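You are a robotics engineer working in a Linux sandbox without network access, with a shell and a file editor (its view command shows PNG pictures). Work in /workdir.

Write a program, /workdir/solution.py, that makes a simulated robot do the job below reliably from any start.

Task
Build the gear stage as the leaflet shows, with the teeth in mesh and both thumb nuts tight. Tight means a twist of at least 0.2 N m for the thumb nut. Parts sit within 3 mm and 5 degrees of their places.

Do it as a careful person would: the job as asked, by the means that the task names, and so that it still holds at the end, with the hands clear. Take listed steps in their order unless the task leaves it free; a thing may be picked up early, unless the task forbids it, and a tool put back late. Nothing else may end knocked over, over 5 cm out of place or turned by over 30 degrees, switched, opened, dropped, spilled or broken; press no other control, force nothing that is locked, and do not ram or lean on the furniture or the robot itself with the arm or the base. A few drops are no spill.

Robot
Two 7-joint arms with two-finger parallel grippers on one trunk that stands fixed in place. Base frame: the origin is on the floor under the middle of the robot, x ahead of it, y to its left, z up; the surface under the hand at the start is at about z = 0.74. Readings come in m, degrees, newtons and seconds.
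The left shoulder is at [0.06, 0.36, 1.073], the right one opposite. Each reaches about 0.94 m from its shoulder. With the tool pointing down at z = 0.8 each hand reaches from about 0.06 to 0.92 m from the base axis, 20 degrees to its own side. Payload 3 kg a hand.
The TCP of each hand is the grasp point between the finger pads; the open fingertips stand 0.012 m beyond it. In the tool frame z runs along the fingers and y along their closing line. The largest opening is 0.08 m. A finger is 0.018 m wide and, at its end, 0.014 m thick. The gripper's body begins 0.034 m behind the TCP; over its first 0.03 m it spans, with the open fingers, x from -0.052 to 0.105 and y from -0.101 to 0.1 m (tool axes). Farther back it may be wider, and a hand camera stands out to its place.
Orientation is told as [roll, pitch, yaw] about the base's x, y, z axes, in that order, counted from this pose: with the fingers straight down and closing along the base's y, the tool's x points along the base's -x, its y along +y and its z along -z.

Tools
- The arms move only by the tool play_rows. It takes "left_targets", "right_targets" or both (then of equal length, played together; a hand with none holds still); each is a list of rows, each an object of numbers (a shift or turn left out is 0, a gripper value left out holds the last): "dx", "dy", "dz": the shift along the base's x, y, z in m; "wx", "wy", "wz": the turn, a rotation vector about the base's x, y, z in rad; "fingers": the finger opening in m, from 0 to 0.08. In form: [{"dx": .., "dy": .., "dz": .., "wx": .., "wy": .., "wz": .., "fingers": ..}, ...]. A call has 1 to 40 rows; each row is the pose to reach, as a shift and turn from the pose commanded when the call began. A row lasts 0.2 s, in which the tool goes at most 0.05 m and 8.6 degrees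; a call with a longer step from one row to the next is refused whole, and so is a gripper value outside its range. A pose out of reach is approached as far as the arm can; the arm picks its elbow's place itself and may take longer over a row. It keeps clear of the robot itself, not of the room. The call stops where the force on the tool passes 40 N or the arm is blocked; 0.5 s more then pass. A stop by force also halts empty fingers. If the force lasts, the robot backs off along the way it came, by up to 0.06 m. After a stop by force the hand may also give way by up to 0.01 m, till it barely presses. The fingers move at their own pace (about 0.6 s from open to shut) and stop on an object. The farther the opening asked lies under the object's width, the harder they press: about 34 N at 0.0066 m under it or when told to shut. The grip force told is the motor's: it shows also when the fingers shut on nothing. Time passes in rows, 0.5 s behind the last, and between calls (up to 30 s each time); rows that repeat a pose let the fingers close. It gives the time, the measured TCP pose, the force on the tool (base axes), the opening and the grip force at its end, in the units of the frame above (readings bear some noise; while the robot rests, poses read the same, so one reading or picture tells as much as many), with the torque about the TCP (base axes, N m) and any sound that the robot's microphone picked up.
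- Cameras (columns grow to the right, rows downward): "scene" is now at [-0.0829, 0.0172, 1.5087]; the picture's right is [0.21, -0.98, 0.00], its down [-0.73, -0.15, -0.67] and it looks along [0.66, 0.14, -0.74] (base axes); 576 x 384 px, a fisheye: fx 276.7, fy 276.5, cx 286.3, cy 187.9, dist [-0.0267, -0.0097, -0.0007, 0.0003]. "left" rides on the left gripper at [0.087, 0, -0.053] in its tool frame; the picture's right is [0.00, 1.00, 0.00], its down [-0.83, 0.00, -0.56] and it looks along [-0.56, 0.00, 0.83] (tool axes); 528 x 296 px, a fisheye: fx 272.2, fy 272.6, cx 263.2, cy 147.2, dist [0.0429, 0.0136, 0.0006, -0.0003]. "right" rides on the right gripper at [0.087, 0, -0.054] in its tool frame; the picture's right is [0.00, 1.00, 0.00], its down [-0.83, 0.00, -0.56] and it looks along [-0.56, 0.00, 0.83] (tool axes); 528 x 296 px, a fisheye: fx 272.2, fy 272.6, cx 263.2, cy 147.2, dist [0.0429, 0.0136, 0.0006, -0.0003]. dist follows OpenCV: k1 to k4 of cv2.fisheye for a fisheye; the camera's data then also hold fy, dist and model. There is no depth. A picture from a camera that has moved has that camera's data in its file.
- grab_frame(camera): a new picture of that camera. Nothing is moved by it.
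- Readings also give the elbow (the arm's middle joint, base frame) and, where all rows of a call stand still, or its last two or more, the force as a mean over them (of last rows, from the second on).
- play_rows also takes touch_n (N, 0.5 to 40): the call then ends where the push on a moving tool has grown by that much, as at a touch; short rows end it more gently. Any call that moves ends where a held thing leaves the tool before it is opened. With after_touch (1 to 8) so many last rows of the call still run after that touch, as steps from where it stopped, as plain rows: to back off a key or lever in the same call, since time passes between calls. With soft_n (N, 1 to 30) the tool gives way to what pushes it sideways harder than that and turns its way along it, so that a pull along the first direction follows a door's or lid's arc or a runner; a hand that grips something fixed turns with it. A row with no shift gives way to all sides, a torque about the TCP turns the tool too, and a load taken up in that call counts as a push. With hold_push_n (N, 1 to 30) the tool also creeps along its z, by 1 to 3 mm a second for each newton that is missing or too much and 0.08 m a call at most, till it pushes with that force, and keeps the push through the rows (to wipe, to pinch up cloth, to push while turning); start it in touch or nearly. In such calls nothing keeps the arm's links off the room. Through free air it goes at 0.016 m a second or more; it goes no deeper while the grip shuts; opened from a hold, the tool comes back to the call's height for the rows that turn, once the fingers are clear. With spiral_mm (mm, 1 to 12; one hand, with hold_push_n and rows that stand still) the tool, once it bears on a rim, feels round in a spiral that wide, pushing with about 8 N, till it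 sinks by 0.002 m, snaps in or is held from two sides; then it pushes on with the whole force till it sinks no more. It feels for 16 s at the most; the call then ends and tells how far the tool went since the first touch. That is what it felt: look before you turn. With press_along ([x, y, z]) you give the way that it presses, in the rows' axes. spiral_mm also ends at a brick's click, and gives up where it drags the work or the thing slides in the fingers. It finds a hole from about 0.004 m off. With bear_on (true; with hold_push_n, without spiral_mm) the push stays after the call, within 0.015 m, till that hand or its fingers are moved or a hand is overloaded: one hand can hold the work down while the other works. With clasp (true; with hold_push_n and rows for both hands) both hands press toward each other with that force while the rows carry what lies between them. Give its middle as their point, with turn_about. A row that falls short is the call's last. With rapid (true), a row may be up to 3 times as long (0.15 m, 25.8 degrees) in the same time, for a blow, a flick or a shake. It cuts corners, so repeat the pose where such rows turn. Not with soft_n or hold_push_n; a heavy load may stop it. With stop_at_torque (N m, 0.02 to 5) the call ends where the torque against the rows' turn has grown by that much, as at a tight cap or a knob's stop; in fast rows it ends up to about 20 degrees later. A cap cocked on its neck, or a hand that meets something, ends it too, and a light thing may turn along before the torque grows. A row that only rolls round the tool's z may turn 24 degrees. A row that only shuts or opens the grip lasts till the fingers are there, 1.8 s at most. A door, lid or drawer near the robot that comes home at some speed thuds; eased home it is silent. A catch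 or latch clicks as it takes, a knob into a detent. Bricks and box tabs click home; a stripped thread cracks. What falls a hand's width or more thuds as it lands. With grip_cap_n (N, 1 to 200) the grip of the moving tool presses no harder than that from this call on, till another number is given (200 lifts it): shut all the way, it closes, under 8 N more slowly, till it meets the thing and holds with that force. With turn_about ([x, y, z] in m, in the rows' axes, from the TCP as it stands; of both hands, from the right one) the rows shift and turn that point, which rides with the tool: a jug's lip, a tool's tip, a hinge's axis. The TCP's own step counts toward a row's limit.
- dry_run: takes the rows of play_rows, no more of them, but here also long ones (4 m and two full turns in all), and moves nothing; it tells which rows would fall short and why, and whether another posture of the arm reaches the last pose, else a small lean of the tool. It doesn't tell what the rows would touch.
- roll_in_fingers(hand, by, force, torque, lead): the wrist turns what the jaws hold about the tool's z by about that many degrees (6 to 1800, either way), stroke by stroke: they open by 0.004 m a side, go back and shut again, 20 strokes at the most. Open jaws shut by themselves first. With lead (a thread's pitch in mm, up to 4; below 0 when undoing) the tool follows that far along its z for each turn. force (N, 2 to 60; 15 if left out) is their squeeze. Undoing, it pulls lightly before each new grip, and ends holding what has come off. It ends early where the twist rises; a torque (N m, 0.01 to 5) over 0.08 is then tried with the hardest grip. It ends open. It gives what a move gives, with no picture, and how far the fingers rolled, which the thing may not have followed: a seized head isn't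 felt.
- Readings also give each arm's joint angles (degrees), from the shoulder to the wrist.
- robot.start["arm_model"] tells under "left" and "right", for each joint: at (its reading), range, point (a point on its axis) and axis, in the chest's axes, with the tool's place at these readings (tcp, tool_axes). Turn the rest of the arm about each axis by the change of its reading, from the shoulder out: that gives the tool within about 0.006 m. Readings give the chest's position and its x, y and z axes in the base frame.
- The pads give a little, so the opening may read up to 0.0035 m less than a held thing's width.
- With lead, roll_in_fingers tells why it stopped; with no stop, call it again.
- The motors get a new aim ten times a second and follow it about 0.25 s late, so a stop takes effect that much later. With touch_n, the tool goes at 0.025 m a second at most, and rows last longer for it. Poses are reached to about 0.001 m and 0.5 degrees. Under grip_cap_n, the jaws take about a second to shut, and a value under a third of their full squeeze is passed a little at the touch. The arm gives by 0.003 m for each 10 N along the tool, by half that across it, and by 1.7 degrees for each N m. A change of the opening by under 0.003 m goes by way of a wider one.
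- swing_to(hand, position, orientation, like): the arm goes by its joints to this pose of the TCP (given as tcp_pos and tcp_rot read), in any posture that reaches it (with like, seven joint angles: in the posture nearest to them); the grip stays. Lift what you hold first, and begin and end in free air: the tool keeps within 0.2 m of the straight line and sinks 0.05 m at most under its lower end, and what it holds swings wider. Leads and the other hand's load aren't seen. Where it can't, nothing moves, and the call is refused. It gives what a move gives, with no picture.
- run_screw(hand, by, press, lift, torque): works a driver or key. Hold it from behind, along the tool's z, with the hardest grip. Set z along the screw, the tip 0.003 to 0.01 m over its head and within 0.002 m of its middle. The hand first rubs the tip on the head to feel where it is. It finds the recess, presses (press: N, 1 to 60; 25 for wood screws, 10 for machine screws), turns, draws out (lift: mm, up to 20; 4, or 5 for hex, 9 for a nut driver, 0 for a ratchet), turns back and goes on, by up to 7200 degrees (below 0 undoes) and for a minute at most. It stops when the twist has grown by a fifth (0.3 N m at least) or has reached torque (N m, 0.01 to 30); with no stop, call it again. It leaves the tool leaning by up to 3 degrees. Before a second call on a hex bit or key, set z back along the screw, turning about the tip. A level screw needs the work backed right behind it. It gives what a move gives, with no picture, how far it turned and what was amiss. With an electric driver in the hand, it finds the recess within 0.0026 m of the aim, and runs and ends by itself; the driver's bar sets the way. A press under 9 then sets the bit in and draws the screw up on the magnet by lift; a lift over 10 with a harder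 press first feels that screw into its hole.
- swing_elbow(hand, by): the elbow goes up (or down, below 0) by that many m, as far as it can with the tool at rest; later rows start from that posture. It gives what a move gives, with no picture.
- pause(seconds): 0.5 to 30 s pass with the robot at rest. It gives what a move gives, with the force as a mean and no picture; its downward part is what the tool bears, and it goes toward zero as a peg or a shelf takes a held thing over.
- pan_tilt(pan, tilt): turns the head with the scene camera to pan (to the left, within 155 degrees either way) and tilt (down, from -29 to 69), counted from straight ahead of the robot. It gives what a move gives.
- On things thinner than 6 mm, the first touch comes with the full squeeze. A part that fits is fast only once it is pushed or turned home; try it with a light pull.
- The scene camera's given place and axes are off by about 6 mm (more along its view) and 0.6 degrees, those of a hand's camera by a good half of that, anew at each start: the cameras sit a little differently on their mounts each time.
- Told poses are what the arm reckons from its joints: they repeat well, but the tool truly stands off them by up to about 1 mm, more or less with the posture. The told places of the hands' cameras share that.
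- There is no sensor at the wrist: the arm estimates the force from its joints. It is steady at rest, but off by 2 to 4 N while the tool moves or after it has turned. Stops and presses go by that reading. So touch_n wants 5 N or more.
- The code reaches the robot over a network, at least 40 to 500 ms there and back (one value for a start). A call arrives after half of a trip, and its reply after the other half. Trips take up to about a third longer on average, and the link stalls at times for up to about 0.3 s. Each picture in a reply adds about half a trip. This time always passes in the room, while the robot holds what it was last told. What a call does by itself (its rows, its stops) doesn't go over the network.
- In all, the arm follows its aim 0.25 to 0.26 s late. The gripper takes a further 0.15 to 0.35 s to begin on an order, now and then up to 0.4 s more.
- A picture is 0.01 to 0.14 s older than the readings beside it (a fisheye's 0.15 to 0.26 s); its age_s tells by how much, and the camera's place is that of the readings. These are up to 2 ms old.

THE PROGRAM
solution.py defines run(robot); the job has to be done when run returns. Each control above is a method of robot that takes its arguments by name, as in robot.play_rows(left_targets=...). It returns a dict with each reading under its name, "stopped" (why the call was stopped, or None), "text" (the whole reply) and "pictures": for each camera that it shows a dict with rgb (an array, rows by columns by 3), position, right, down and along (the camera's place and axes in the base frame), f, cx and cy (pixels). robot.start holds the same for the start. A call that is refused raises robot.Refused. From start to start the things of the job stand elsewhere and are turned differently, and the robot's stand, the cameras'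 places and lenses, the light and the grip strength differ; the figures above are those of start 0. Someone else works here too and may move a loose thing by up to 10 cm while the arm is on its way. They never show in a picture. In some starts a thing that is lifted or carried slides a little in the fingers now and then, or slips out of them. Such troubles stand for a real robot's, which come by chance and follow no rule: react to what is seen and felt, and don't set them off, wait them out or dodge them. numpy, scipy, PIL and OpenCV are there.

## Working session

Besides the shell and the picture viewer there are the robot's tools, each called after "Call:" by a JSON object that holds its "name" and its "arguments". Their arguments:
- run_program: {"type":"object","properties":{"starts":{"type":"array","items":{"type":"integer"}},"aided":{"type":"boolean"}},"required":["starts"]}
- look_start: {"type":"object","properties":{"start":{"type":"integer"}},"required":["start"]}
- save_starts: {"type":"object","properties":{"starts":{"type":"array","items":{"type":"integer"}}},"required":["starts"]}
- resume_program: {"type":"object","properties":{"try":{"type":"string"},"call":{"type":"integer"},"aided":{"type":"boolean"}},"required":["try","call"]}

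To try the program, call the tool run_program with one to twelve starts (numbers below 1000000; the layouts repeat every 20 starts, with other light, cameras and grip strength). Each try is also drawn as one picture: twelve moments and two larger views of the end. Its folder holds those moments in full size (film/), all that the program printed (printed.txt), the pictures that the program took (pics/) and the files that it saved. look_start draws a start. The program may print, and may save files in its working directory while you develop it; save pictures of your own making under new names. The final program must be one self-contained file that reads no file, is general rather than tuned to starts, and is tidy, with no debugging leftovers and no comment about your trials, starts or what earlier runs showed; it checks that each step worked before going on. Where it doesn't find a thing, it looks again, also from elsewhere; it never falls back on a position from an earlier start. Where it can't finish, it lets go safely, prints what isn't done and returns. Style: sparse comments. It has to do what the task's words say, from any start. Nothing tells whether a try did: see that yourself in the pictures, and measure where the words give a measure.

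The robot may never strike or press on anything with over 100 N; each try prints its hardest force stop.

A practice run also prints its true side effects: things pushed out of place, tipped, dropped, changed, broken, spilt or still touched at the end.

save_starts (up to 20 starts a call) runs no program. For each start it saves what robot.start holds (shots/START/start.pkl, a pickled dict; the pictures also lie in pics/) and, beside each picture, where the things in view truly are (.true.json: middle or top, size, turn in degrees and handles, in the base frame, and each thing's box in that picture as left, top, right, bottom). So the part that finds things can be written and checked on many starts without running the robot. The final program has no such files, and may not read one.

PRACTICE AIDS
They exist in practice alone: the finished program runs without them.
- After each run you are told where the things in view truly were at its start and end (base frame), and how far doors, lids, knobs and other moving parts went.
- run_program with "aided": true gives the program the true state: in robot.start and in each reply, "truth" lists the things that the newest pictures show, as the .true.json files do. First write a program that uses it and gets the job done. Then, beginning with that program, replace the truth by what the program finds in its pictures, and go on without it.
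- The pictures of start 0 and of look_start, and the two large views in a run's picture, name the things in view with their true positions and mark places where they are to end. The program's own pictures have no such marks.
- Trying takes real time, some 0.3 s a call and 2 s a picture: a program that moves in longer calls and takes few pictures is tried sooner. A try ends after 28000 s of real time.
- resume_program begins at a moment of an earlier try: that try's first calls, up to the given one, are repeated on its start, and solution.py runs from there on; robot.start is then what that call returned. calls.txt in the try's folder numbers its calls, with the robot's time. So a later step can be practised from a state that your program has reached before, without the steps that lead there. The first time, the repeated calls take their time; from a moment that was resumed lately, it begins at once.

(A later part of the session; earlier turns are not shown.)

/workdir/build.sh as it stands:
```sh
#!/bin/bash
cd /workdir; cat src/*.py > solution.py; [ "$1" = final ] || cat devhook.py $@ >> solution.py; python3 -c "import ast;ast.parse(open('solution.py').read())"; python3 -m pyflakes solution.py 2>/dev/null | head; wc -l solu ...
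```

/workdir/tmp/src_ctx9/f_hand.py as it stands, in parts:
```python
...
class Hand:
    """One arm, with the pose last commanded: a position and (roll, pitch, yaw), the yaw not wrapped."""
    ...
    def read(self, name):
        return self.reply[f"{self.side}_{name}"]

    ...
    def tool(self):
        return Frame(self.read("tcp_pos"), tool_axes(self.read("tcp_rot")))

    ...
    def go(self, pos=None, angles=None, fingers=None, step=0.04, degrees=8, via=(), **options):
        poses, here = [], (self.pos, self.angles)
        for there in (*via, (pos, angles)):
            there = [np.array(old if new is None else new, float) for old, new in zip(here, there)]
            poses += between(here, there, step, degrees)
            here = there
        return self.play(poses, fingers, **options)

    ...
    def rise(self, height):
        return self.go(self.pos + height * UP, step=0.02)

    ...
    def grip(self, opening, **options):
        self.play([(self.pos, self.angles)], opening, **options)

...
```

Call:
{"name": "run_program", "arguments": {"starts": [103,104,105,107,108,109]}}

```text
start 103: the program ran to its end; ended at 851 s after 534 calls; force stops 0; side effects: none; picture: runs/030_start103/film.png
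truly, at the start (base frame, m): axle pin middle [0.59, 0.04, 0.778], turned -90.0 degrees; axle pin middle [0.59, 0.09, 0.778], turned -90.0 degrees; axle pin middle [0.59, 0.14, 0.778], turned -90.0 degrees; brass pinion middle [0.538, -0.07, 0.754], turned 70.0 degrees; double gear middle [0.555, 0.215, 0.755], turned 137.0 degrees; output gear middle [0.575, -0.314, 0.759], turned 100.0 degrees; short spacer middle [0.635, -0.319, 0.754], turned -40.0 degrees; short spacer middle [0.397, -0.405, 0.754], turned 159.0 degrees; long spacer middle [0.366, -0.088, 0.76], turned -169.0 degrees; bridge bar middle [0.585, -0.13, 0.765], turned -90.0 degrees; thumb nut middle [0.332, -0.22, 0.748], turned 153.0 degrees; thumb nut middle [0.655, -0.119, 0.75], turned 172.0 degrees; gear plate middle [0.455, -0.13, 0.79], turned -90.0 degrees; gear kit board middle [0.505, -0.13, 0.754], turned -90.0 degrees; gear stage leaflet middle [0.799, -0.175, 0.873], turned -87.0 degrees
truly, at the end (base frame, m): axle pin middle [0.453, -0.087, 0.792], turned -89.0 degrees; axle pin middle [0.454, -0.129, 0.792], turned -122.0 degrees; axle pin middle [0.455, -0.172, 0.792], turned -176.0 degrees; brass pinion middle [0.453, -0.087, 0.782], turned 124.0 degrees; double gear middle [0.454, -0.13, 0.787], turned 163.0 degrees; output gear middle [0.455, -0.172, 0.798], turned 95.0 degrees; long spacer middle [0.454, -0.087, 0.798], turned -138.0 degrees; bridge bar middle [0.454, -0.129, 0.814], turned -89.0 degrees; thumb nut middle [0.455, -0.217, 0.826], turned 130.0 degrees; thumb nut middle [0.453, -0.041, 0.826], turned 145.0 degrees
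The gear stage is built.
t 851 calls 534 pics 97 cpu 77 mem 616

start 104: the program ran to its end; ended at 1045 s after 528 calls; force stops 0; side effects: none; picture: runs/030_start104/film.png
truly, at the start (base frame, m): axle pin middle [0.54, 0.09, 0.778], turned -90.0 degrees; axle pin middle [0.54, 0.14, 0.778], turned -90.0 degrees; axle pin middle [0.54, 0.19, 0.778], turned -90.0 degrees; brass pinion middle [0.432, -0.242, 0.754], turned -80.0 degrees; double gear middle [0.448, 0.251, 0.757], turned 164.0 degrees; output gear middle [0.48, -0.418, 0.756], turned -19.0 degrees; short spacer middle [0.285, -0.128, 0.745], turned 63.0 degrees; short spacer middle [0.492, -0.181, 0.754], turned 102.0 degrees; long spacer middle [0.627, 0.183, 0.751], turned 68.0 degrees; bridge bar middle [0.535, -0.08, 0.765], turned -90.0 degrees; thumb nut middle [0.327, -0.177, 0.757], turned -179.0 degrees; thumb nut middle [0.572, -0.22, 0.757], turned -7.0 degrees; gear kit board middle [0.455, -0.08, 0.754], turned -90.0 degrees; gear plate middle [0.405, -0.08, 0.79], turned -90.0 degrees; gear stage leaflet middle [0.725, -0.202, 0.873], turned -88.0 degrees
truly, at the end (base frame, m): axle pin middle [0.405, -0.038, 0.792], turned -91.0 degrees; axle pin middle [0.405, -0.08, 0.792], turned -121.0 degrees; axle pin middle [0.405, -0.122, 0.792], turned -105.0 degrees; brass pinion middle [0.405, -0.038, 0.782], turned -43.0 degrees; double gear middle [0.405, -0.08, 0.787], turned -164.0 degrees; output gear middle [0.404, -0.122, 0.798], turned -29.0 degrees; long spacer middle [0.405, -0.038, 0.798], turned 53.0 degrees; bridge bar middle [0.405, -0.081, 0.814], turned -91.0 degrees; thumb nut middle [0.404, -0.168, 0.826], turned 157.0 degrees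; thumb nut middle [0.406, 0.008, 0.826], turned -29.0 degrees
pin: the pin is not in the fingers
pinion: the pinion is not in the fingers
bar: the bar is not in the fingers
The gear stage is built.
t 1045 calls 528 pics 98 cpu 83 mem 618

start 105: the program ran to its end; ended at 790 s after 445 calls; force stops 0; side effects: none; picture: runs/030_start105/film.png
truly, at the start (base frame, m): axle pin middle [0.54, 0.19, 0.778], turned -90.0 degrees; axle pin middle [0.54, 0.24, 0.778], turned -90.0 degrees; axle pin middle [0.54, 0.29, 0.778], turned -90.0 degrees; brass pinion middle [0.691, 0.282, 0.745], turned 111.0 degrees; double gear middle [0.42, 0.305, 0.759], turned -116.0 degrees; output gear middle [0.577, -0.291, 0.759], turned -151.0 degrees; short spacer middle [0.482, -0.127, 0.754], turned -135.0 degrees; short spacer middle [0.489, 0.158, 0.754], turned 113.0 degrees; long spacer middle [0.33, 0.31, 0.76], turned -99.0 degrees; bridge bar middle [0.535, 0.02, 0.765], turned -90.0 degrees; thumb nut middle [0.322, -0.189, 0.757], turned 77.0 degrees; thumb nut middle [0.568, -0.138, 0.757], turned 126.0 degrees; gear plate middle [0.405, 0.02, 0.79], turned -90.0 degrees; gear kit board middle [0.455, 0.02, 0.754], turned -90.0 degrees; gear stage leaflet middle [0.758, 0.013, 0.873], turned -78.0 degrees
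truly, at the end (base frame, m): axle pin middle [0.406, 0.062, 0.792], turned -106.0 degrees; axle pin middle [0.405, 0.02, 0.792], turned -120.0 degrees; axle pin middle [0.405, -0.023, 0.792], turned -90.0 degrees; brass pinion middle [0.406, 0.062, 0.782], turned 128.0 degrees; double gear middle [0.405, 0.02, 0.787], turned -98.0 degrees; output gear middle [0.405, -0.022, 0.798], turned -137.0 degrees; long spacer middle [0.406, 0.062, 0.798], turned -69.0 degrees; bridge bar middle [0.405, 0.02, 0.814], turned -91.0 degrees; thumb nut middle [0.404, -0.068, 0.826], turned 54.0 degrees; thumb nut middle [0.406, 0.108, 0.826], turned 104.0 degrees
The gear stage is built.
t 790 calls 445 pics 82 cpu 72 mem 609

start 107: the program ran to its end; ended at 903 s after 508 calls; force stops 0; side effects: none; picture: runs/030_start107/film.png
truly, at the start (base frame, m): axle pin middle [0.59, 0.19, 0.778], turned -90.0 degrees; axle pin middle [0.59, 0.24, 0.778], turned -90.0 degrees; axle pin middle [0.59, 0.29, 0.778], turned -90.0 degrees; brass pinion middle [0.632, 0.146, 0.754], turned -170.0 degrees; double gear middle [0.445, 0.228, 0.759], turned -56.0 degrees; output gear middle [0.404, -0.245, 0.759], turned -144.0 degrees; short spacer middle [0.523, -0.051, 0.754], turned -176.0 degrees; short spacer middle [0.545, 0.18, 0.754], turned 55.0 degrees; long spacer middle [0.566, 0.352, 0.751], turned 140.0 degrees; bridge bar middle [0.585, 0.02, 0.765], turned -90.0 degrees; thumb nut middle [0.59, -0.308, 0.752], turned 66.0 degrees; thumb nut middle [0.328, -0.12, 0.748], turned -114.0 degrees; gear stage leaflet middle [0.798, -0.051, 0.873], turned -85.0 degrees; gear kit board middle [0.505, 0.02, 0.754], turned -90.0 degrees; gear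 plate middle [0.455, 0.02, 0.79], turned -90.0 degrees
truly, at the end (base frame, m): axle pin middle [0.457, 0.063, 0.792], turned -105.0 degrees; axle pin middle [0.456, 0.02, 0.792], turned -119.0 degrees; axle pin middle [0.455, -0.022, 0.792], turned -92.0 degrees; brass pinion middle [0.457, 0.063, 0.782], turned 146.0 degrees; double gear middle [0.456, 0.02, 0.787], turned -69.0 degrees; output gear middle [0.456, -0.022, 0.798], turned -115.0 degrees; long spacer middle [0.457, 0.063, 0.798], turned 138.0 degrees; bridge bar middle [0.456, 0.02, 0.814], turned -91.0 degrees; thumb nut middle [0.457, 0.108, 0.826], turned 53.0 degrees; thumb nut middle [0.454, -0.068, 0.826], turned -137.0 degrees
long spacer: the long spacer is not in the fingers
The gear stage is built.
t 903 calls 508 pics 101 cpu 76 mem 617

start 108: the program ran to its end; ended at 790 s after 481 calls; force stops 0; side effects: none; picture: runs/030_start108/film.png
truly, at the start (base frame, m): axle pin middle [0.64, 0.09, 0.778], turned -90.0 degrees; axle pin middle [0.64, 0.14, 0.778], turned -90.0 degrees; axle pin middle [0.64, 0.19, 0.778], turned -90.0 degrees; brass pinion middle [0.389, 0.048, 0.745], turned 30.0 degrees; double gear middle [0.466, 0.193, 0.759], turned 45.0 degrees; output gear middle [0.396, -0.346, 0.756], turned -55.0 degrees; short spacer middle [0.376, -0.061, 0.745], turned 153.0 degrees; short spacer middle [0.512, -0.372, 0.754], turned 147.0 degrees; long spacer middle [0.596, 0.041, 0.76], turned -85.0 degrees; bridge bar middle [0.635, -0.08, 0.765], turned -90.0 degrees; thumb nut middle [0.705, -0.059, 0.75], turned -79.0 degrees; thumb nut middle [0.547, -0.301, 0.757], turned 122.0 degrees; gear plate middle [0.505, -0.08,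 0.79], turned -90.0 degrees; gear kit board middle [0.555, -0.08, 0.754], turned -90.0 degrees; gear stage leaflet middle [0.875, -0.141, 0.873], turned -98.0 degrees
truly, at the end (base frame, m): axle pin middle [0.506, -0.038, 0.792], turned -90.0 degrees; axle pin middle [0.505, -0.08, 0.792], turned -122.0 degrees; axle pin middle [0.505, -0.122, 0.792], turned -91.0 degrees; brass pinion middle [0.506, -0.038, 0.782], turned -17.0 degrees; double gear middle [0.505, -0.08, 0.787], turned 29.0 degrees; output gear middle [0.505, -0.122, 0.798], turned -86.0 degrees; short spacer middle [0.505, -0.122, 0.782], turned 167.0 degrees; long spacer middle [0.506, -0.038, 0.798], turned -101.0 degrees; bridge bar middle [0.506, -0.079, 0.814], turned -91.0 degrees; thumb nut middle [0.506, 0.008, 0.826], turned -78.0 degrees; thumb nut middle [0.504, -0.168, 0.826], turned 101.0 degrees
The gear stage is built.
t 790 calls 481 pics 85 cpu 71 mem 614

start 109: the program ran to its end; ended at 824 s after 504 calls; force stops 0; side effects: none; picture: runs/030_start109/film.png
truly, at the start (base frame, m): axle pin middle [0.54, 0.19, 0.778], turned -90.0 degrees; axle pin middle [0.54, 0.24, 0.778], turned -90.0 degrees; axle pin middle [0.54, 0.29, 0.778], turned -90.0 degrees; brass pinion middle [0.29, 0.152, 0.745], turned -64.0 degrees; double gear middle [0.685, 0.266, 0.75], turned 10.0 degrees; output gear middle [0.361, -0.229, 0.759], turned 69.0 degrees; short spacer middle [0.569, -0.257, 0.754], turned -14.0 degrees; short spacer middle [0.494, -0.297, 0.754], turned -117.0 degrees; long spacer middle [0.275, -0.124, 0.751], turned -93.0 degrees; bridge bar middle [0.535, 0.02, 0.765], turned -90.0 degrees; thumb nut middle [0.333, -0.042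, 0.757], turned 151.0 degrees; thumb nut middle [0.494, -0.345, 0.748], turned -167.0 degrees; gear stage leaflet middle [0.775, -0.021, 0.873], turned -99.0 degrees; gear kit board middle [0.455, 0.02, 0.754], turned -90.0 degrees; gear plate middle [0.405, 0.02, 0.79], turned -90.0 degrees
truly, at the end (base frame, m): axle pin middle [0.405, 0.062, 0.792], turned -76.0 degrees; axle pin middle [0.404, 0.02, 0.792], turned -61.0 degrees; axle pin middle [0.403, -0.022, 0.792], turned -91.0 degrees; brass pinion middle [0.404, 0.062, 0.782], turned -39.0 degrees; double gear middle [0.404, 0.02, 0.787], turned 39.0 degrees; output gear middle [0.403, -0.022, 0.798], turned 100.0 degrees; short spacer middle [0.404, 0.02, 0.803], turned -115.0 degrees; long spacer middle [0.405, 0.062, 0.798], turned -21.0 degrees; bridge bar middle [0.405, 0.021, 0.814], turned -91.0 degrees; thumb nut middle [0.402, -0.068, 0.826], turned 123.0 degrees; thumb nut middle [0.406, 0.108, 0.826], turned 171.0 degrees
The gear stage is built.
t 824 calls 504 pics 90 cpu 71 mem 601
```

```bash
cd /workdir; for s in 103 104 105 107 108 109; do echo == $s; grep -E "FIND_PLATE|CALIBRATE|TROUBLE" runs/030_start$s/log.txt | cut -c1-150; grep TURN_NUT runs/030_start$s/log.txt | awk '$2==2.3 && $3>0.2{printf "%s ", $3} END{print ""}'; done; tail -45 runs/030_start109/log.txt | cut -c1-200
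```

```text
== 103
CALIBRATE 0.5235 [ 0.4549 -0.1295  0.74  ] -0.0816 mount [0.3577 2.9074 4.2363]  None cpu 1.4
CALIBRATE 0.492 [ 0.4554 -0.1296  0.74  ] 0.2091 mount [2.0956 2.392  2.953 ]  None cpu 1.5
FIND_PLATE [ 0.4556 -0.1302  0.74  ] 0.1459 cpu 2.6
FIND_PLATE [ 0.4539 -0.129   0.74  ] 0.6236 cpu 2.5
FIND_PLATE [ 0.4536 -0.129   0.74  ] 0.487 cpu 2.1
FIND_PLATE [ 0.4537 -0.1288  0.74  ] 0.6203 cpu 1.5
0.39 0.36 
== 104
CALIBRATE 0.5195 [ 0.4052 -0.0799  0.74  ] -0.0971 mount [ 0.2915 -1.1076  2.3957]  None cpu 1.5
CALIBRATE 0.5393 [ 0.405  -0.0807  0.74  ] 0.1963 mount [ 2.4025 -2.8868 -3.274 ]  None cpu 1.4
TROUBLE pin the pin is not in the fingers
TROUBLE pinion the pinion is not in the fingers
TROUBLE bar the bar is not in the fingers
FIND_PLATE [ 0.4052 -0.0805  0.74  ] -0.1971 cpu 2.3
FIND_PLATE [ 0.4045 -0.0795  0.74  ] -0.6977 cpu 2.3
FIND_PLATE [ 0.4049 -0.0794  0.74  ] -0.7345 cpu 2.1
0.31 0.25 
== 105
CALIBRATE 0.5547 [0.4052 0.0189 0.74  ] -0.2367 mount [ 0.1122  1.0065 -4.3953]  None cpu 1.4
CALIBRATE 0.5588 [0.4052 0.0193 0.74  ] 0.1116 mount [ 1.65    1.7645 -1.1582]  None cpu 1.5
FIND_PLATE [0.405  0.0189 0.74  ] -0.4344 cpu 2.5
FIND_PLATE [0.4052 0.0189 0.74  ] -0.748 cpu 2.3
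0.23 0.28 
== 107
CALIBRATE 0.5618 [0.456  0.0196 0.74  ] -0.2083 mount [ 0.6125  0.3811 -2.3223]  None cpu 1.4
CALIBRATE 0.5635 [0.4552 0.0196 0.74  ] 0.144 mount [0.4183 0.8651 2.2142]  None cpu 1.6
TROUBLE long spacer the long spacer is not in the fingers
FIND_PLATE [0.4555 0.0196 0.74  ] -0.3034 cpu 2.5
FIND_PLATE [0.4568 0.0197 0.74  ] -1.026 cpu 2.3
FIND_PLATE [0.4569 0.0206 0.74  ] -1.1542 cpu 1.9
FIND_PLATE [0.457  0.0207 0.74  ] -0.8902 cpu 1.6
0.26 0.32 
== 108
CALIBRATE 0.5536 [ 0.5052 -0.0802  0.74  ] -0.1172 mount [-4.0505  5.8488  3.5267]  None cpu 1.3
CALIBRATE 0.5286 [ 0.5059 -0.0804  0.74  ] 0.2182 mount [ 3.0728 -1.1451  0.7868]  None cpu 1.4
FIND_PLATE [ 0.5053 -0.0806  0.74  ] -0.517 cpu 2.4
FIND_PLATE [ 0.5053 -0.0794  0.74  ] -0.6962 cpu 2.4
0.21 0.23 0.35 
== 109
CALIBRATE 0.521 [0.4045 0.0196 0.74  ] -0.0953 mount [ 0.7612 -0.1573  2.1803]  None cpu 1.4
CALIBRATE 0.5743 [0.4054 0.0194 0.74  ] -0.0041 mount [-1.7566 -0.68    3.6694]  None cpu 1.3
FIND_PLATE [0.4039 0.0188 0.74  ] -0.6193 cpu 2.6
FIND_PLATE [0.4035 0.0199 0.74  ] -1.0319 cpu 2.4
FIND_PLATE [0.4038 0.0201 0.74  ] -1.121 cpu 2.2
FIND_PLATE [0.4035 0.02   0.74  ] -1.0962 cpu 2.2
0.22 0.34 0.33 
   #464 t765 r  [0.4042, 0.0204, 0.8197] [-0.2, -0.1, 88.7] 0.0279 [0.7, 1.4, 0.0] q3 -13.3 ez 1.3391 
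   #465 t766 r {'touch_n': 20} [0.4042, 0.0204, 0.8197] [-0.2, -0.1, 88.9] 0.0279 [-2.9, -0.5, 1.5] q3 -13.2 ez 1.3391 
   #466 t767 r  [0.4052, 0.0206, 0.8199] [-0.2, -0.1, 89.9] 0.0389 [-0.2, 0.1, -0.2] q3 -13.0 ez 1.3389 
   #467 t768 r  [0.4043, 0.02, 0.8641] [-0.2, -0.1, 90.0] 0.0389 [-0.4, -0.4, -1.7] q3 -14.7 ez 1.358 
   #468 t770 r  [0.4036, -0.0076, 0.9433] [-0.1, 11.9, 89.6] 0.0797 [0.1, -0.3, -2.0] q3 -18.0 ez 1.38 
   #469 pic 80 right
   #470 t774 r  [0.349, 0.035, 0.9387] [0.1, 0.0, -15.4] 0.0797 [2.1, -1.0, -0.8] q3 -14.5 ez 1.3869 
   #471 pic 81 right
LOCATE 1.0557 [0.4036 0.0195 0.74  ] -0.9696 cpu 1.0
   #472 t778 r  [0.2919, 0.02, 0.8783] [0.3, -21.9, -0.4] 0.0797 [1.8, -1.0, -1.1] q3 -13.0 ez 1.385 
   #473 pic 82 right
   #474 t780 r  [0.4017, 0.018, 0.8545] [0.3, 0.1, 44.8] 0.0797 [-0.6, -0.3, 0.7] q3 -2.5 ez 1.3561 
   #475 t781 r  [0.4018, 0.0178, 0.8543] [0.2, 0.0, 44.5] 0.0797 [-0.6, 0.2, 0.5] q3 -2.6 ez 1.3561 
   #476 pic 83 right
   #477 t784 r  [0.406, 0.018, 0.8534] [-0.2, 0.2, 134.9] 0.0797 [-0.4, -2.1, 0.4] q3 12.4 ez 1.3549 
   #478 t785 r  [0.4061, 0.0179, 0.8535] [-0.2, 0.1, 134.6] 0.0797 [-0.2, -1.3, 0.0] q3 12.3 ez 1.3549 
   #479 pic 84 right
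FIND_PLATE [0.4038 0.0201 0.74  ] -1.121 cpu 2.2
   #480 t788 r  [0.4037, 0.021, 0.89] [-0.2, -0.2, 88.5] 0.0425 [-0.3, -1.1, -1.3] q3 7.8 ez 1.3681 
   #481 t788 r  [0.4037, 0.021, 0.8898] [-0.2, -0.2, 88.7] 0.0425 [-0.3, -1.0, -0.5] q3 7.9 ez 1.3681 
   #482 t790 r  [0.4042, 0.0208, 0.85] [-0.2, -0.2, 88.7] 0.0425 [0.6, -0.5, 0.4] q3 4.5 ez 1.3529 
   #483 t792 r {'touch_n': 8} [0.4042, 0.0205, 0.8201] [-0.2, -0.2, 88.7] 0.0425 [-0.3, -0.5, 0.9] q3 4.2 ez 1.3399 
   #484 t794 r  [0.4042, 0.0205, 0.82] [-0.2, -0.2, 88.7] 0.0279 [-0.5, -0.4, 1.1] q3 4.2 ez 1.3399 
   #485 t795 r {'touch_n': 20} [0.4042, 0.0206, 0.82] [-0.1, -0.2, 88.9] 0.0279 [-2.9, 0.4, 0.3] q3 4.3 ez 1.3399 
   #486 t796 r  [0.4045, 0.0205, 0.8201] [-0.1, -0.2, 89.4] 0.0389 [-0.3, 0.6, -1.1] q3 4.4 ez 1.3399 
   #487 t797 r  [0.4042, 0.0206, 0.8633] [-0.1, -0.2, 89.5] 0.0389 [-1.2, 0.5, -2.6] q3 5.4 ez 1.359 
   #488 t799 r  [0.4038, -0.0079, 0.9433] [0.0, 11.7, 89.9] 0.0797 [-0.8, 0.7, -1.6] q3 4.2 ez 1.38 
   #489 pic 85 right
   #490 t803 r  [0.3497, 0.0357, 0.9387] [-0.2, 0.1, -15.4] 0.0797 [1.6, 1.1, -2.1] q3 6.1 ez 1.386 
   #491 t803 r  [0.3498, 0.0354, 0.9387] [-0.2, 0.1, -15.2] 0.0797 [1.2, 1.3, -2.2] q3 6.1 ez 1.386 
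   #492 pic 86 right
LOCATE 1.0832 [0.4039 0.0188 0.74  ] -1.0709 cpu 1.1
   #493 t806 r  [0.2919, 0.0196, 0.8778] [0.1, -22.0, -0.2] 0.0797 [0.9, 1.1, -0.1] q3 7.2 ez 1.3848 
   #494 t807 r  [0.2921, 0.0194, 0.878] [0.1, -21.9, -0.2] 0.0797 [1.4, 1.1, -0.3] q3 7.2 ez 1.3848 
   #495 pic 87 right
   #496 t810 r  [0.4013, 0.0166, 0.8539] [0.1, 0.1, 45.0] 0.0797 [-0.6, 0.0, -1.1] q3 16.5 ez 1.3561 
   #497 pic 88 right
   #498 t813 r  [0.406, 0.017, 0.8534] [0.0, 0.1, 134.9] 0.0797 [-1.2, 0.1, -2.5] q3 31.0 ez 1.3499 
   #499 t814 r  [0.406, 0.0171, 0.8535] [0.0, 0.0, 134.6] 0.0797 [-1.3, 0.2, -2.3] q3 31.0 ez 1.3499 
   #500 pic 89 right
FIND_PLATE [0.4035 0.02   0.74  ] -1.0962 cpu 2.2
   #501 t816 r  [0.4065, 0.017, 0.8641] [-0.1, 0.0, 134.6] 0.0797 [-1.7, -0.2, -3.5] q3 32.1 ez 1.3551 
   #502 t821 r  [0.35, -0.7482, 1.0605] [-0.3, -0.2, -0.2] 0.0797 [0.4, 1.8, -1.0] q3 -6.0 ez 1.3992 
   #503 t823 r  [0.35, -0.7494, 1.0605] [-0.2, -0.2, -0.2] 0.0797 [0.6, 2.1, -0.8] q3 -6.1 ez 1.398 
   #504 t824 r {'hand': 'right', 'position': [np.float64(0.35), np.float64(-0.75), np.float64(1.06)], 'orientation': [0, 0, 0], 'like': [-15, -12, -37, 131, -9, 59, -47]} [0.35, -0.7498, 1.0601] [-0.3
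```

View /workdir/runs/030_start109/film.png

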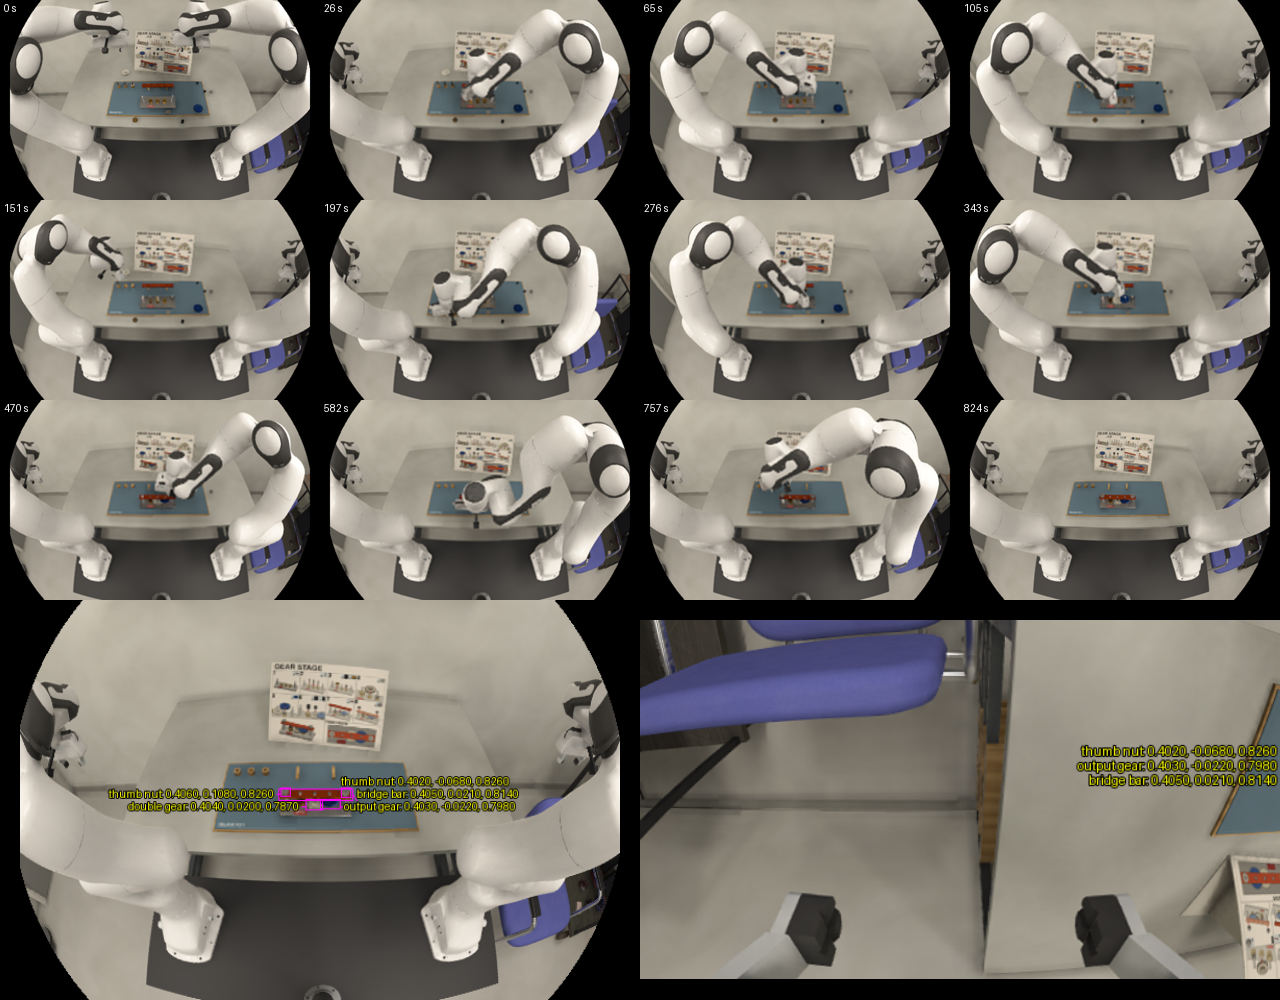

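```bash
cd /workdir && cat > d_slide.py <<'EOF'


def run(robot):
    truth = {t['name']: t for t in robot.start['truth']}
    p = np.array(truth['gear plate']['centre'])
    left, hand = Hand(robot, 'left'), Hand(robot, 'right')
    left.go((0.35, 0.75, 1.06), (0, 0, 0))
    hand.go((p[0], p[1], 0.95), (0, 0, 90), fingers=0.04)
    hand.go((p[0], p[1], 0.7755), step=0.02)
    hand.grip(0.0)
    print(hand.tool.pos, hand.read('opening'))
    for k in range(8):
        hand.go(hand.pos + (0, 0.001, 0), step=0.003)
        print(np.round(hand.pos - hand.tool.pos, 4), hand.read('ft_force'), hand.reply['stopped'])
    for k in range(6):
        hand.go(hand.pos + (0, 0.006, 0), step=0.003)
        print(np.round(hand.pos - hand.tool.pos, 4), hand.read('ft_force'), hand.reply['stopped'])
    hand.grip(0.04)
    hand.rise(0.15)
    hand.go(hand.pos + (-0.03, -0.02, 0), (0, 0, 0), fingers=0.08)
EOF
./build.sh d_slide.py
```

```text
1988 solution.py
```

Call:
{"name": "run_program", "arguments": {"starts": [109], "aided": true}}

```text
start 109: the program ran to its end; ended at 32 s after 21 calls; force stops 2, the hardest at 40 N; side effects: none; picture: runs/031_start109/film.png
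truly, at the start (base frame, m): axle pin middle [0.54, 0.19, 0.778], turned -90.0 degrees; axle pin middle [0.54, 0.24, 0.778], turned -90.0 degrees; axle pin middle [0.54, 0.29, 0.778], turned -90.0 degrees; brass pinion middle [0.29, 0.152, 0.745], turned -64.0 degrees; double gear middle [0.685, 0.266, 0.75], turned 10.0 degrees; output gear middle [0.361, -0.229, 0.759], turned 69.0 degrees; short spacer middle [0.569, -0.257, 0.754], turned -14.0 degrees; short spacer middle [0.494, -0.297, 0.754], turned -117.0 degrees; long spacer middle [0.275, -0.124, 0.751], turned -93.0 degrees; bridge bar middle [0.535, 0.02, 0.765], turned -90.0 degrees; thumb nut middle [0.333, -0.042, 0.757], turned 151.0 degrees; thumb nut middle [0.494, -0.345, 0.748], turned -167.0 degrees; gear stage leaflet middle [0.775, -0.021, 0.873], turned -99.0 degrees; gear kit board middle [0.455, 0.02, 0.754], turned -90.0 degrees; gear plate middle [0.405, 0.02, 0.79], turned -90.0 degrees
truly, at the end (base frame, m): axle pin middle [0.54, 0.191, 0.778], turned -90.0 degrees; axle pin middle [0.54, 0.241, 0.778], turned -90.0 degrees; axle pin middle [0.54, 0.291, 0.778], turned -90.0 degrees; brass pinion middle [0.29, 0.152, 0.745], turned -64.0 degrees; double gear middle [0.685, 0.266, 0.75], turned 10.0 degrees; output gear middle [0.361, -0.228, 0.759], turned 69.0 degrees; short spacer middle [0.569, -0.256, 0.754], turned -14.0 degrees; short spacer middle [0.494, -0.296, 0.754], turned -117.0 degrees; long spacer middle [0.275, -0.124, 0.751], turned -93.0 degrees; bridge bar middle [0.535, 0.021, 0.765], turned -90.0 degrees; thumb nut middle [0.333, -0.041, 0.757], turned 151.0 degrees; thumb nut middle [0.494, -0.345, 0.748], turned -167.0 degrees; gear plate middle [0.407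, 0.043, 0.79], turned -90.0 degrees; gear kit board middle [0.455, 0.021, 0.754], turned -90.0 degrees; gear stage leaflet middle [0.775, -0.021, 0.873], turned -99.0 degrees
[0.4046 0.0202 0.7796] 0.023
[ 0.0002  0.0007 -0.0002] [-1.3, -4.3, 0.6] None
[ 0.0002  0.0017 -0.0002] [-2.7, -7.9, 0.7] None
[ 0.0002  0.0026 -0.0002] [-2.3, -9.6, 0.5] None
[ 0.0002  0.0035 -0.0001] [-3.3, -13.3, 4.3] None
[ 0.0002  0.0045 -0.0001] [-4.7, -16.3, 5.3] None
[0.0002 0.0054 0.    ] [-5.6, -19.1, 6.2] None
[0.0002 0.0063 0.    ] [-5.4, -21.4, 4.8] None
[0.0002 0.007  0.0001] [-5.5, -23.9, 5.4] None
[ 0.      0.0056 -0.0002] [-6.6, -21.4, 6.1] None
[-0.0007  0.0042  0.    ] [-2.7, -14.9, 4.0] None
[0. 0. 0.] [-2.4, -4.9, 0.1] stopped in row 2 (right hand): the force on the tool passed its limit at 40 N (the readings are from after the stop); the commanded pose is now the measured one
[0.     0.0058 0.0001] [-5.8, -19.6, 5.0] None
[-0.0007  0.0084  0.0006] [-4.2, -22.6, 4.0] None
[-0.0007  0.0076  0.0009] [-3.8, -21.4, 3.9] None
```

View /workdir/runs/031_start109/film.png

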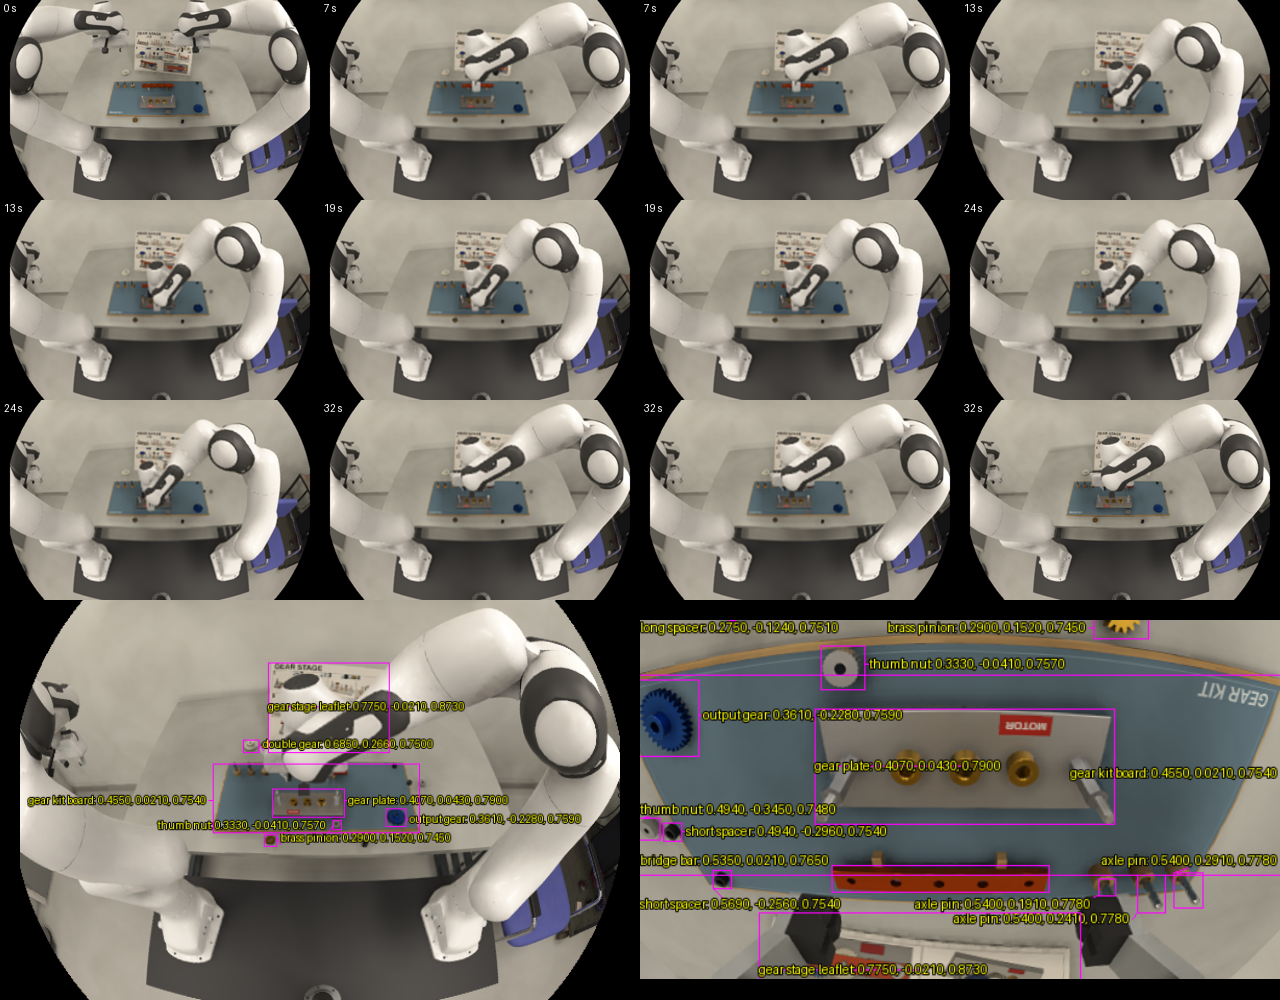

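```bash
cd /workdir && ls runs/031_start109 runs/031_start109/film && cat runs/031_start109/calls.txt | cut -c1-160
```

```text
runs/031_start109:
calls.txt
film
film.png
log.txt
pics
printed.txt
solution.py

runs/031_start109/film:
00_0s.png
01_7s.png
02_7s.png
03_13s.png
04_13s.png
05_19s.png
06_19s.png
07_24s.png
08_24s.png
09_32s.png
10_32s.png
11_32s.png
1 4.1 s play_rows
2 7.2 s play_rows
3 9.8 s play_rows
4 11.0 s play_rows
5 11.9 s play_rows
6 12.7 s play_rows
7 13.5 s play_rows
8 14.3 s play_rows
9 15.2 s play_rows
10 16.0 s play_rows
11 16.8 s play_rows
12 17.6 s play_rows
13 18.8 s play_rows
14 19.9 s play_rows
15 21.4 s play_rows
16 22.4 s play_rows
17 23.4 s play_rows
18 24.4 s play_rows
19 26.4 s play_rows
20 28.7 s play_rows
21 31.7 s play_rows
```

```bash
cd /workdir && cat d_bar.py && sed -n '/^ATTEMPT nut/,$p' runs/030_start109/log.txt | grep -n -E "DONE|FIND_PLATE|LOCATE" ; grep -n -B3 -A8 "DONE nut" runs/030_start109/log.txt | tail -14 | cut -c1-170; sed -n 455,466p runs/030_start109/calls.txt; grep -n "LOCATE" runs/030_start109/log.txt | head -3; cat src/b_room.py
```

```text
DROP, CHANCE = {'bar': 3}, 1.0
SPACING = lambda: RNG.choice([0.01, 0.01, 0.02])
_install = Builder.install
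def install(s, kind, seats):
    if kind == 'nut': raise Stuck('(test ends before the nuts)')
    return _install(s, kind, seats)
Builder.install = install
spy(GL, 'plan_shove', lambda r, h, b, p: (h.side,) + ((b.plate.into(r[0][0]), r[0][1], r[1]) if r else (None,)))
124:LOCATE 1.14 [0.404  0.0195 0.74  ] -0.5553 cpu 1.1
134:FIND_PLATE [0.4039 0.0188 0.74  ] -0.6193 cpu 2.6
140:DONE nut
253:LOCATE 1.0826 [0.4037 0.0198 0.74  ] -1.0259 cpu 1.0
262:FIND_PLATE [0.4035 0.0199 0.74  ] -1.0319 cpu 2.4
269:DONE nut
281:LOCATE 1.0557 [0.4036 0.0195 0.74  ] -0.9696 cpu 1.0
290:FIND_PLATE [0.4038 0.0201 0.74  ] -1.121 cpu 2.2
304:LOCATE 1.0832 [0.4039 0.0188 0.74  ] -1.0709 cpu 1.1
313:FIND_PLATE [0.4035 0.02   0.74  ] -1.0962 cpu 2.2
511-      nut 0.38 [ 0.4934 -0.3454  0.748 ] lean 0  cpu 1.0
--
629-   #459 t757 r  [0.4026, 0.1067, 0.9167] [0.0, -0.2, 29.8] 0.0801 [0.0, 0.1, -0.8] q3 -21.9 ez 1.35 
630-   #460 pic 79 right
631-FIT_STANDING nut 2 0.4256 [-0.0939 -0.6817 -0.1022]  cpu 0.2
632:DONE nut
633-   #461 t760 r  [0.4032, 0.0203, 0.8901] [-0.2, -0.1, 88.9] 0.042 [0.2, 0.3, -1.7] q3 -14.8 ez 1.368 
634-   #462 t761 r  [0.4033, 0.0206, 0.85] [-0.2, -0.1, 88.7] 0.042 [-0.4, -1.1, 0.2] q3 -13.0 ez 1.353 
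635-   #463 t764 r {'touch_n': 8} [0.4038, 0.0204, 0.8197] [-0.2, -0.1, 88.7] 0.042 [0.6, 1.2, -0.2] q3 -13.3 ez 1.3391 
636-   #464 t765 r  [0.4042, 0.0204, 0.8197] [-0.2, -0.1, 88.7] 0.0279 [0.7, 1.4, 0.0] q3 -13.3 ez 1.3391 
637-   #465 t766 r {'touch_n': 20} [0.4042, 0.0204, 0.8197] [-0.2, -0.1, 88.9] 0.0279 [-2.9, -0.5, 1.5] q3 -13.2 ez 1.3391 
638-   #466 t767 r  [0.4052, 0.0206, 0.8199] [-0.2, -0.1, 89.9] 0.0389 [-0.2, 0.1, -0.2] q3 -13.0 ez 1.3389 
639-   #467 t768 r  [0.4043, 0.02, 0.8641] [-0.2, -0.1, 90.0] 0.0389 [-0.4, -0.4, -1.7] q3 -14.7 ez 1.358 
640-   #468 t770 r  [0.4036, -0.0076, 0.9433] [-0.1, 11.9, 89.6] 0.0797 [0.1, -0.3, -2.0] q3 -18.0 ez 1.38 
455 754.0 s play_rows
456 754.2 s grab_frame
457 754.7 s grab_frame
458 756.4 s play_rows
459 757.2 s play_rows
460 757.3 s grab_frame
461 759.8 s play_rows
462 760.8 s play_rows
463 763.6 s play_rows
464 765.3 s play_rows
465 766.1 s play_rows
466 767.3 s play_rows
5:LOCATE 1.3473 [0.4044 0.0183 0.74  ] -0.3778 cpu 1.4
6:LOCATE 0.7164 [ 0.6796 -0.0095  0.74  ] -9.1348 cpu 0.6
487:LOCATE 1.14 [0.404  0.0195 0.74  ] -0.5553 cpu 1.1


class Box:
    def __init__(self, frame, middle, half, margin=0.0):
        self.frame, self.half, self.margin = frame.times(Frame(middle)), np.array(half, float), margin
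        self.reach = np.linalg.norm(half)

    def excess(self, local):
        return np.abs(local) - self.half

    def corners(self):
        return self.frame.out(corners(-self.half, self.half))

    def distance(self, points):
        q = self.excess(self.frame.into(points))
        return np.linalg.norm(np.maximum(q, 0), axis=-1) + np.minimum(q.max(-1), 0) - self.margin


class Cylinder(Box):
    def __init__(self, frame, xy, radius, bottom, top, margin=0.0):
        super().__init__(frame, (*xy, (bottom + top) / 2), (radius, (top - bottom) / 2), margin)

    def excess(self, local):
        return np.stack([np.hypot(local[..., 0], local[..., 1]), np.abs(local[..., 2])], -1) - self.half

    def corners(self):
        return self.frame.out([(*xy, z * self.half[1]) for xy in circle(self.half[0], sides=16) for z in (-1, 1)])


def solids_of(kind, frame):
    if kind == "bar":
        return [Box(frame, (0, 0, 0), BAR_HALF)]
    return [Cylinder(frame, (0, 0), r, bottom, top) for r, bottom, top, _ in SHAPES[kind][0]]


def plate_solids(plate):
    solids = [Box(plate, (0, 0, PLATE_TOP / 2), (*PLATE_HALF, PLATE_TOP / 2))]
    solids += [Cylinder(plate, (0, y), 0.011, 0, BUSH_TOP) for y in AXLES.values()]
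    return solids + [Cylinder(plate, (0, y), r, 0, top) for y in STUDS for r, top in ((0.008, SHOULDER), (0.004, STUD_TOP))]


def holder_solids(board):
    solids = [Cylinder(board, xy, 0.012, 0, HOLDER_TOP) for xy in HOLDERS]
    return solids + [Box(board, (BAR_X, y, BAR_REST / 2), (0.026, 0.005, BAR_REST / 2)) for y in (-0.06, 0.06)]


def ground_solids(board):
    return [Box(board, (0, 0, -0.1), (2, 2, 0.1)), Box(board, (BOARD_X, 0, 0), (*BOARD_HALF, BOARD_TOP))]


def leaflet_solids(leaflet, margin=LEAFLET_MARGIN):
    """The leaflet's frame lies on the middle of its lower edge, with x pointing behind it."""
    sheet = leaflet.times(Frame((0, 0, 0), turn((0, LEAFLET_LEAN, 0))))
    return [Box(sheet, (0.02, 0, LEAFLET_LENGTH / 2), (0.02, LEAFLET_HALF, LEAFLET_LENGTH / 2), margin),
            Box(leaflet, (0.17, 0, 0.12), (0.03, LEAFLET_HALF, 0.12), margin)]


def box_skin(low, high, spacing):
    ticks = [np.linspace(a, b, int(np.ceil((b - a) / spacing)) + 1) for a, b in zip(low, high)]
    points = np.stack(np.meshgrid(*ticks, indexing="ij"), -1).reshape(-1, 3)
    return points[(np.isclose(points, low) | np.isclose(points, high)).any(1)]


def round_skin(radius, bottom, top, spacing):
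    a = np.linspace(0, 2 * np.pi, int(2 * np.pi * radius / spacing) + 4)
    z = np.linspace(bottom, top, int((top - bottom) / spacing) + 2)
    return np.array([(radius * np.cos(t), radius * np.sin(t), h) for t in a for h in z])


def body_skin(spacing):
    """Points on the gripper's body, its camera and the wrist, in the tool frame."""
    camera = box_skin((-0.0135, -0.021, -0.0135), (0.0135, 0.021, 0.0135), spacing) @ turn((0, np.radians(-34), 0)).T
    lump = box_skin((0.0, -0.025, -0.16), (0.10, 0.025, -0.112), 0.015) @ yawed(135).T
    return np.vstack([
        box_skin((-0.022, -0.102, -0.042), (0.022, 0.102, -0.036), spacing),
        box_skin((-0.028, -0.104, -0.125), (0.028, 0.104, -0.046), 2 * spacing),
        box_skin((-0.053, -0.019, -0.086), (-0.03, 0.019, -0.045), spacing),
        box_skin((0.03, -0.006, -0.10), (0.08, 0.006, -0.068), spacing),
        camera + (0.094, 0, -0.068), lump,
        round_skin(0.05, -0.16, -0.10, 0.015), round_skin(0.068, -0.29, -0.165, 0.02)])


def finger_skin(narrow, wide):
    """Points on the room that the fingers sweep between two openings."""
    a, b = narrow / 2, wide / 2
    one = np.vstack([box_skin((-0.009, a, -0.009), (0.009, b + 0.0145, 0.012), 0.003),
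                     box_skin((-0.0105, a + 0.004, -0.022), (0.0105, b + 0.021, -0.011), 0.004),
                     box_skin((-0.0105, a + 0.004, -0.037), (0.0105, b + 0.027, -0.022), 0.004)])
    return np.vstack([one, one * (1, -1, 1)])


BODY, COARSE_BODY = body_skin(0.004), body_skin(0.008)


def clearance(points, solids, enough=0.05):
    middle = points.mean(0)
    spread = np.linalg.norm(points - middle, axis=1).max()
    near = [s for s in solids if s.distance(middle) < spread + enough]
    return min([enough] + [s.distance(points).min() for s in near])
```

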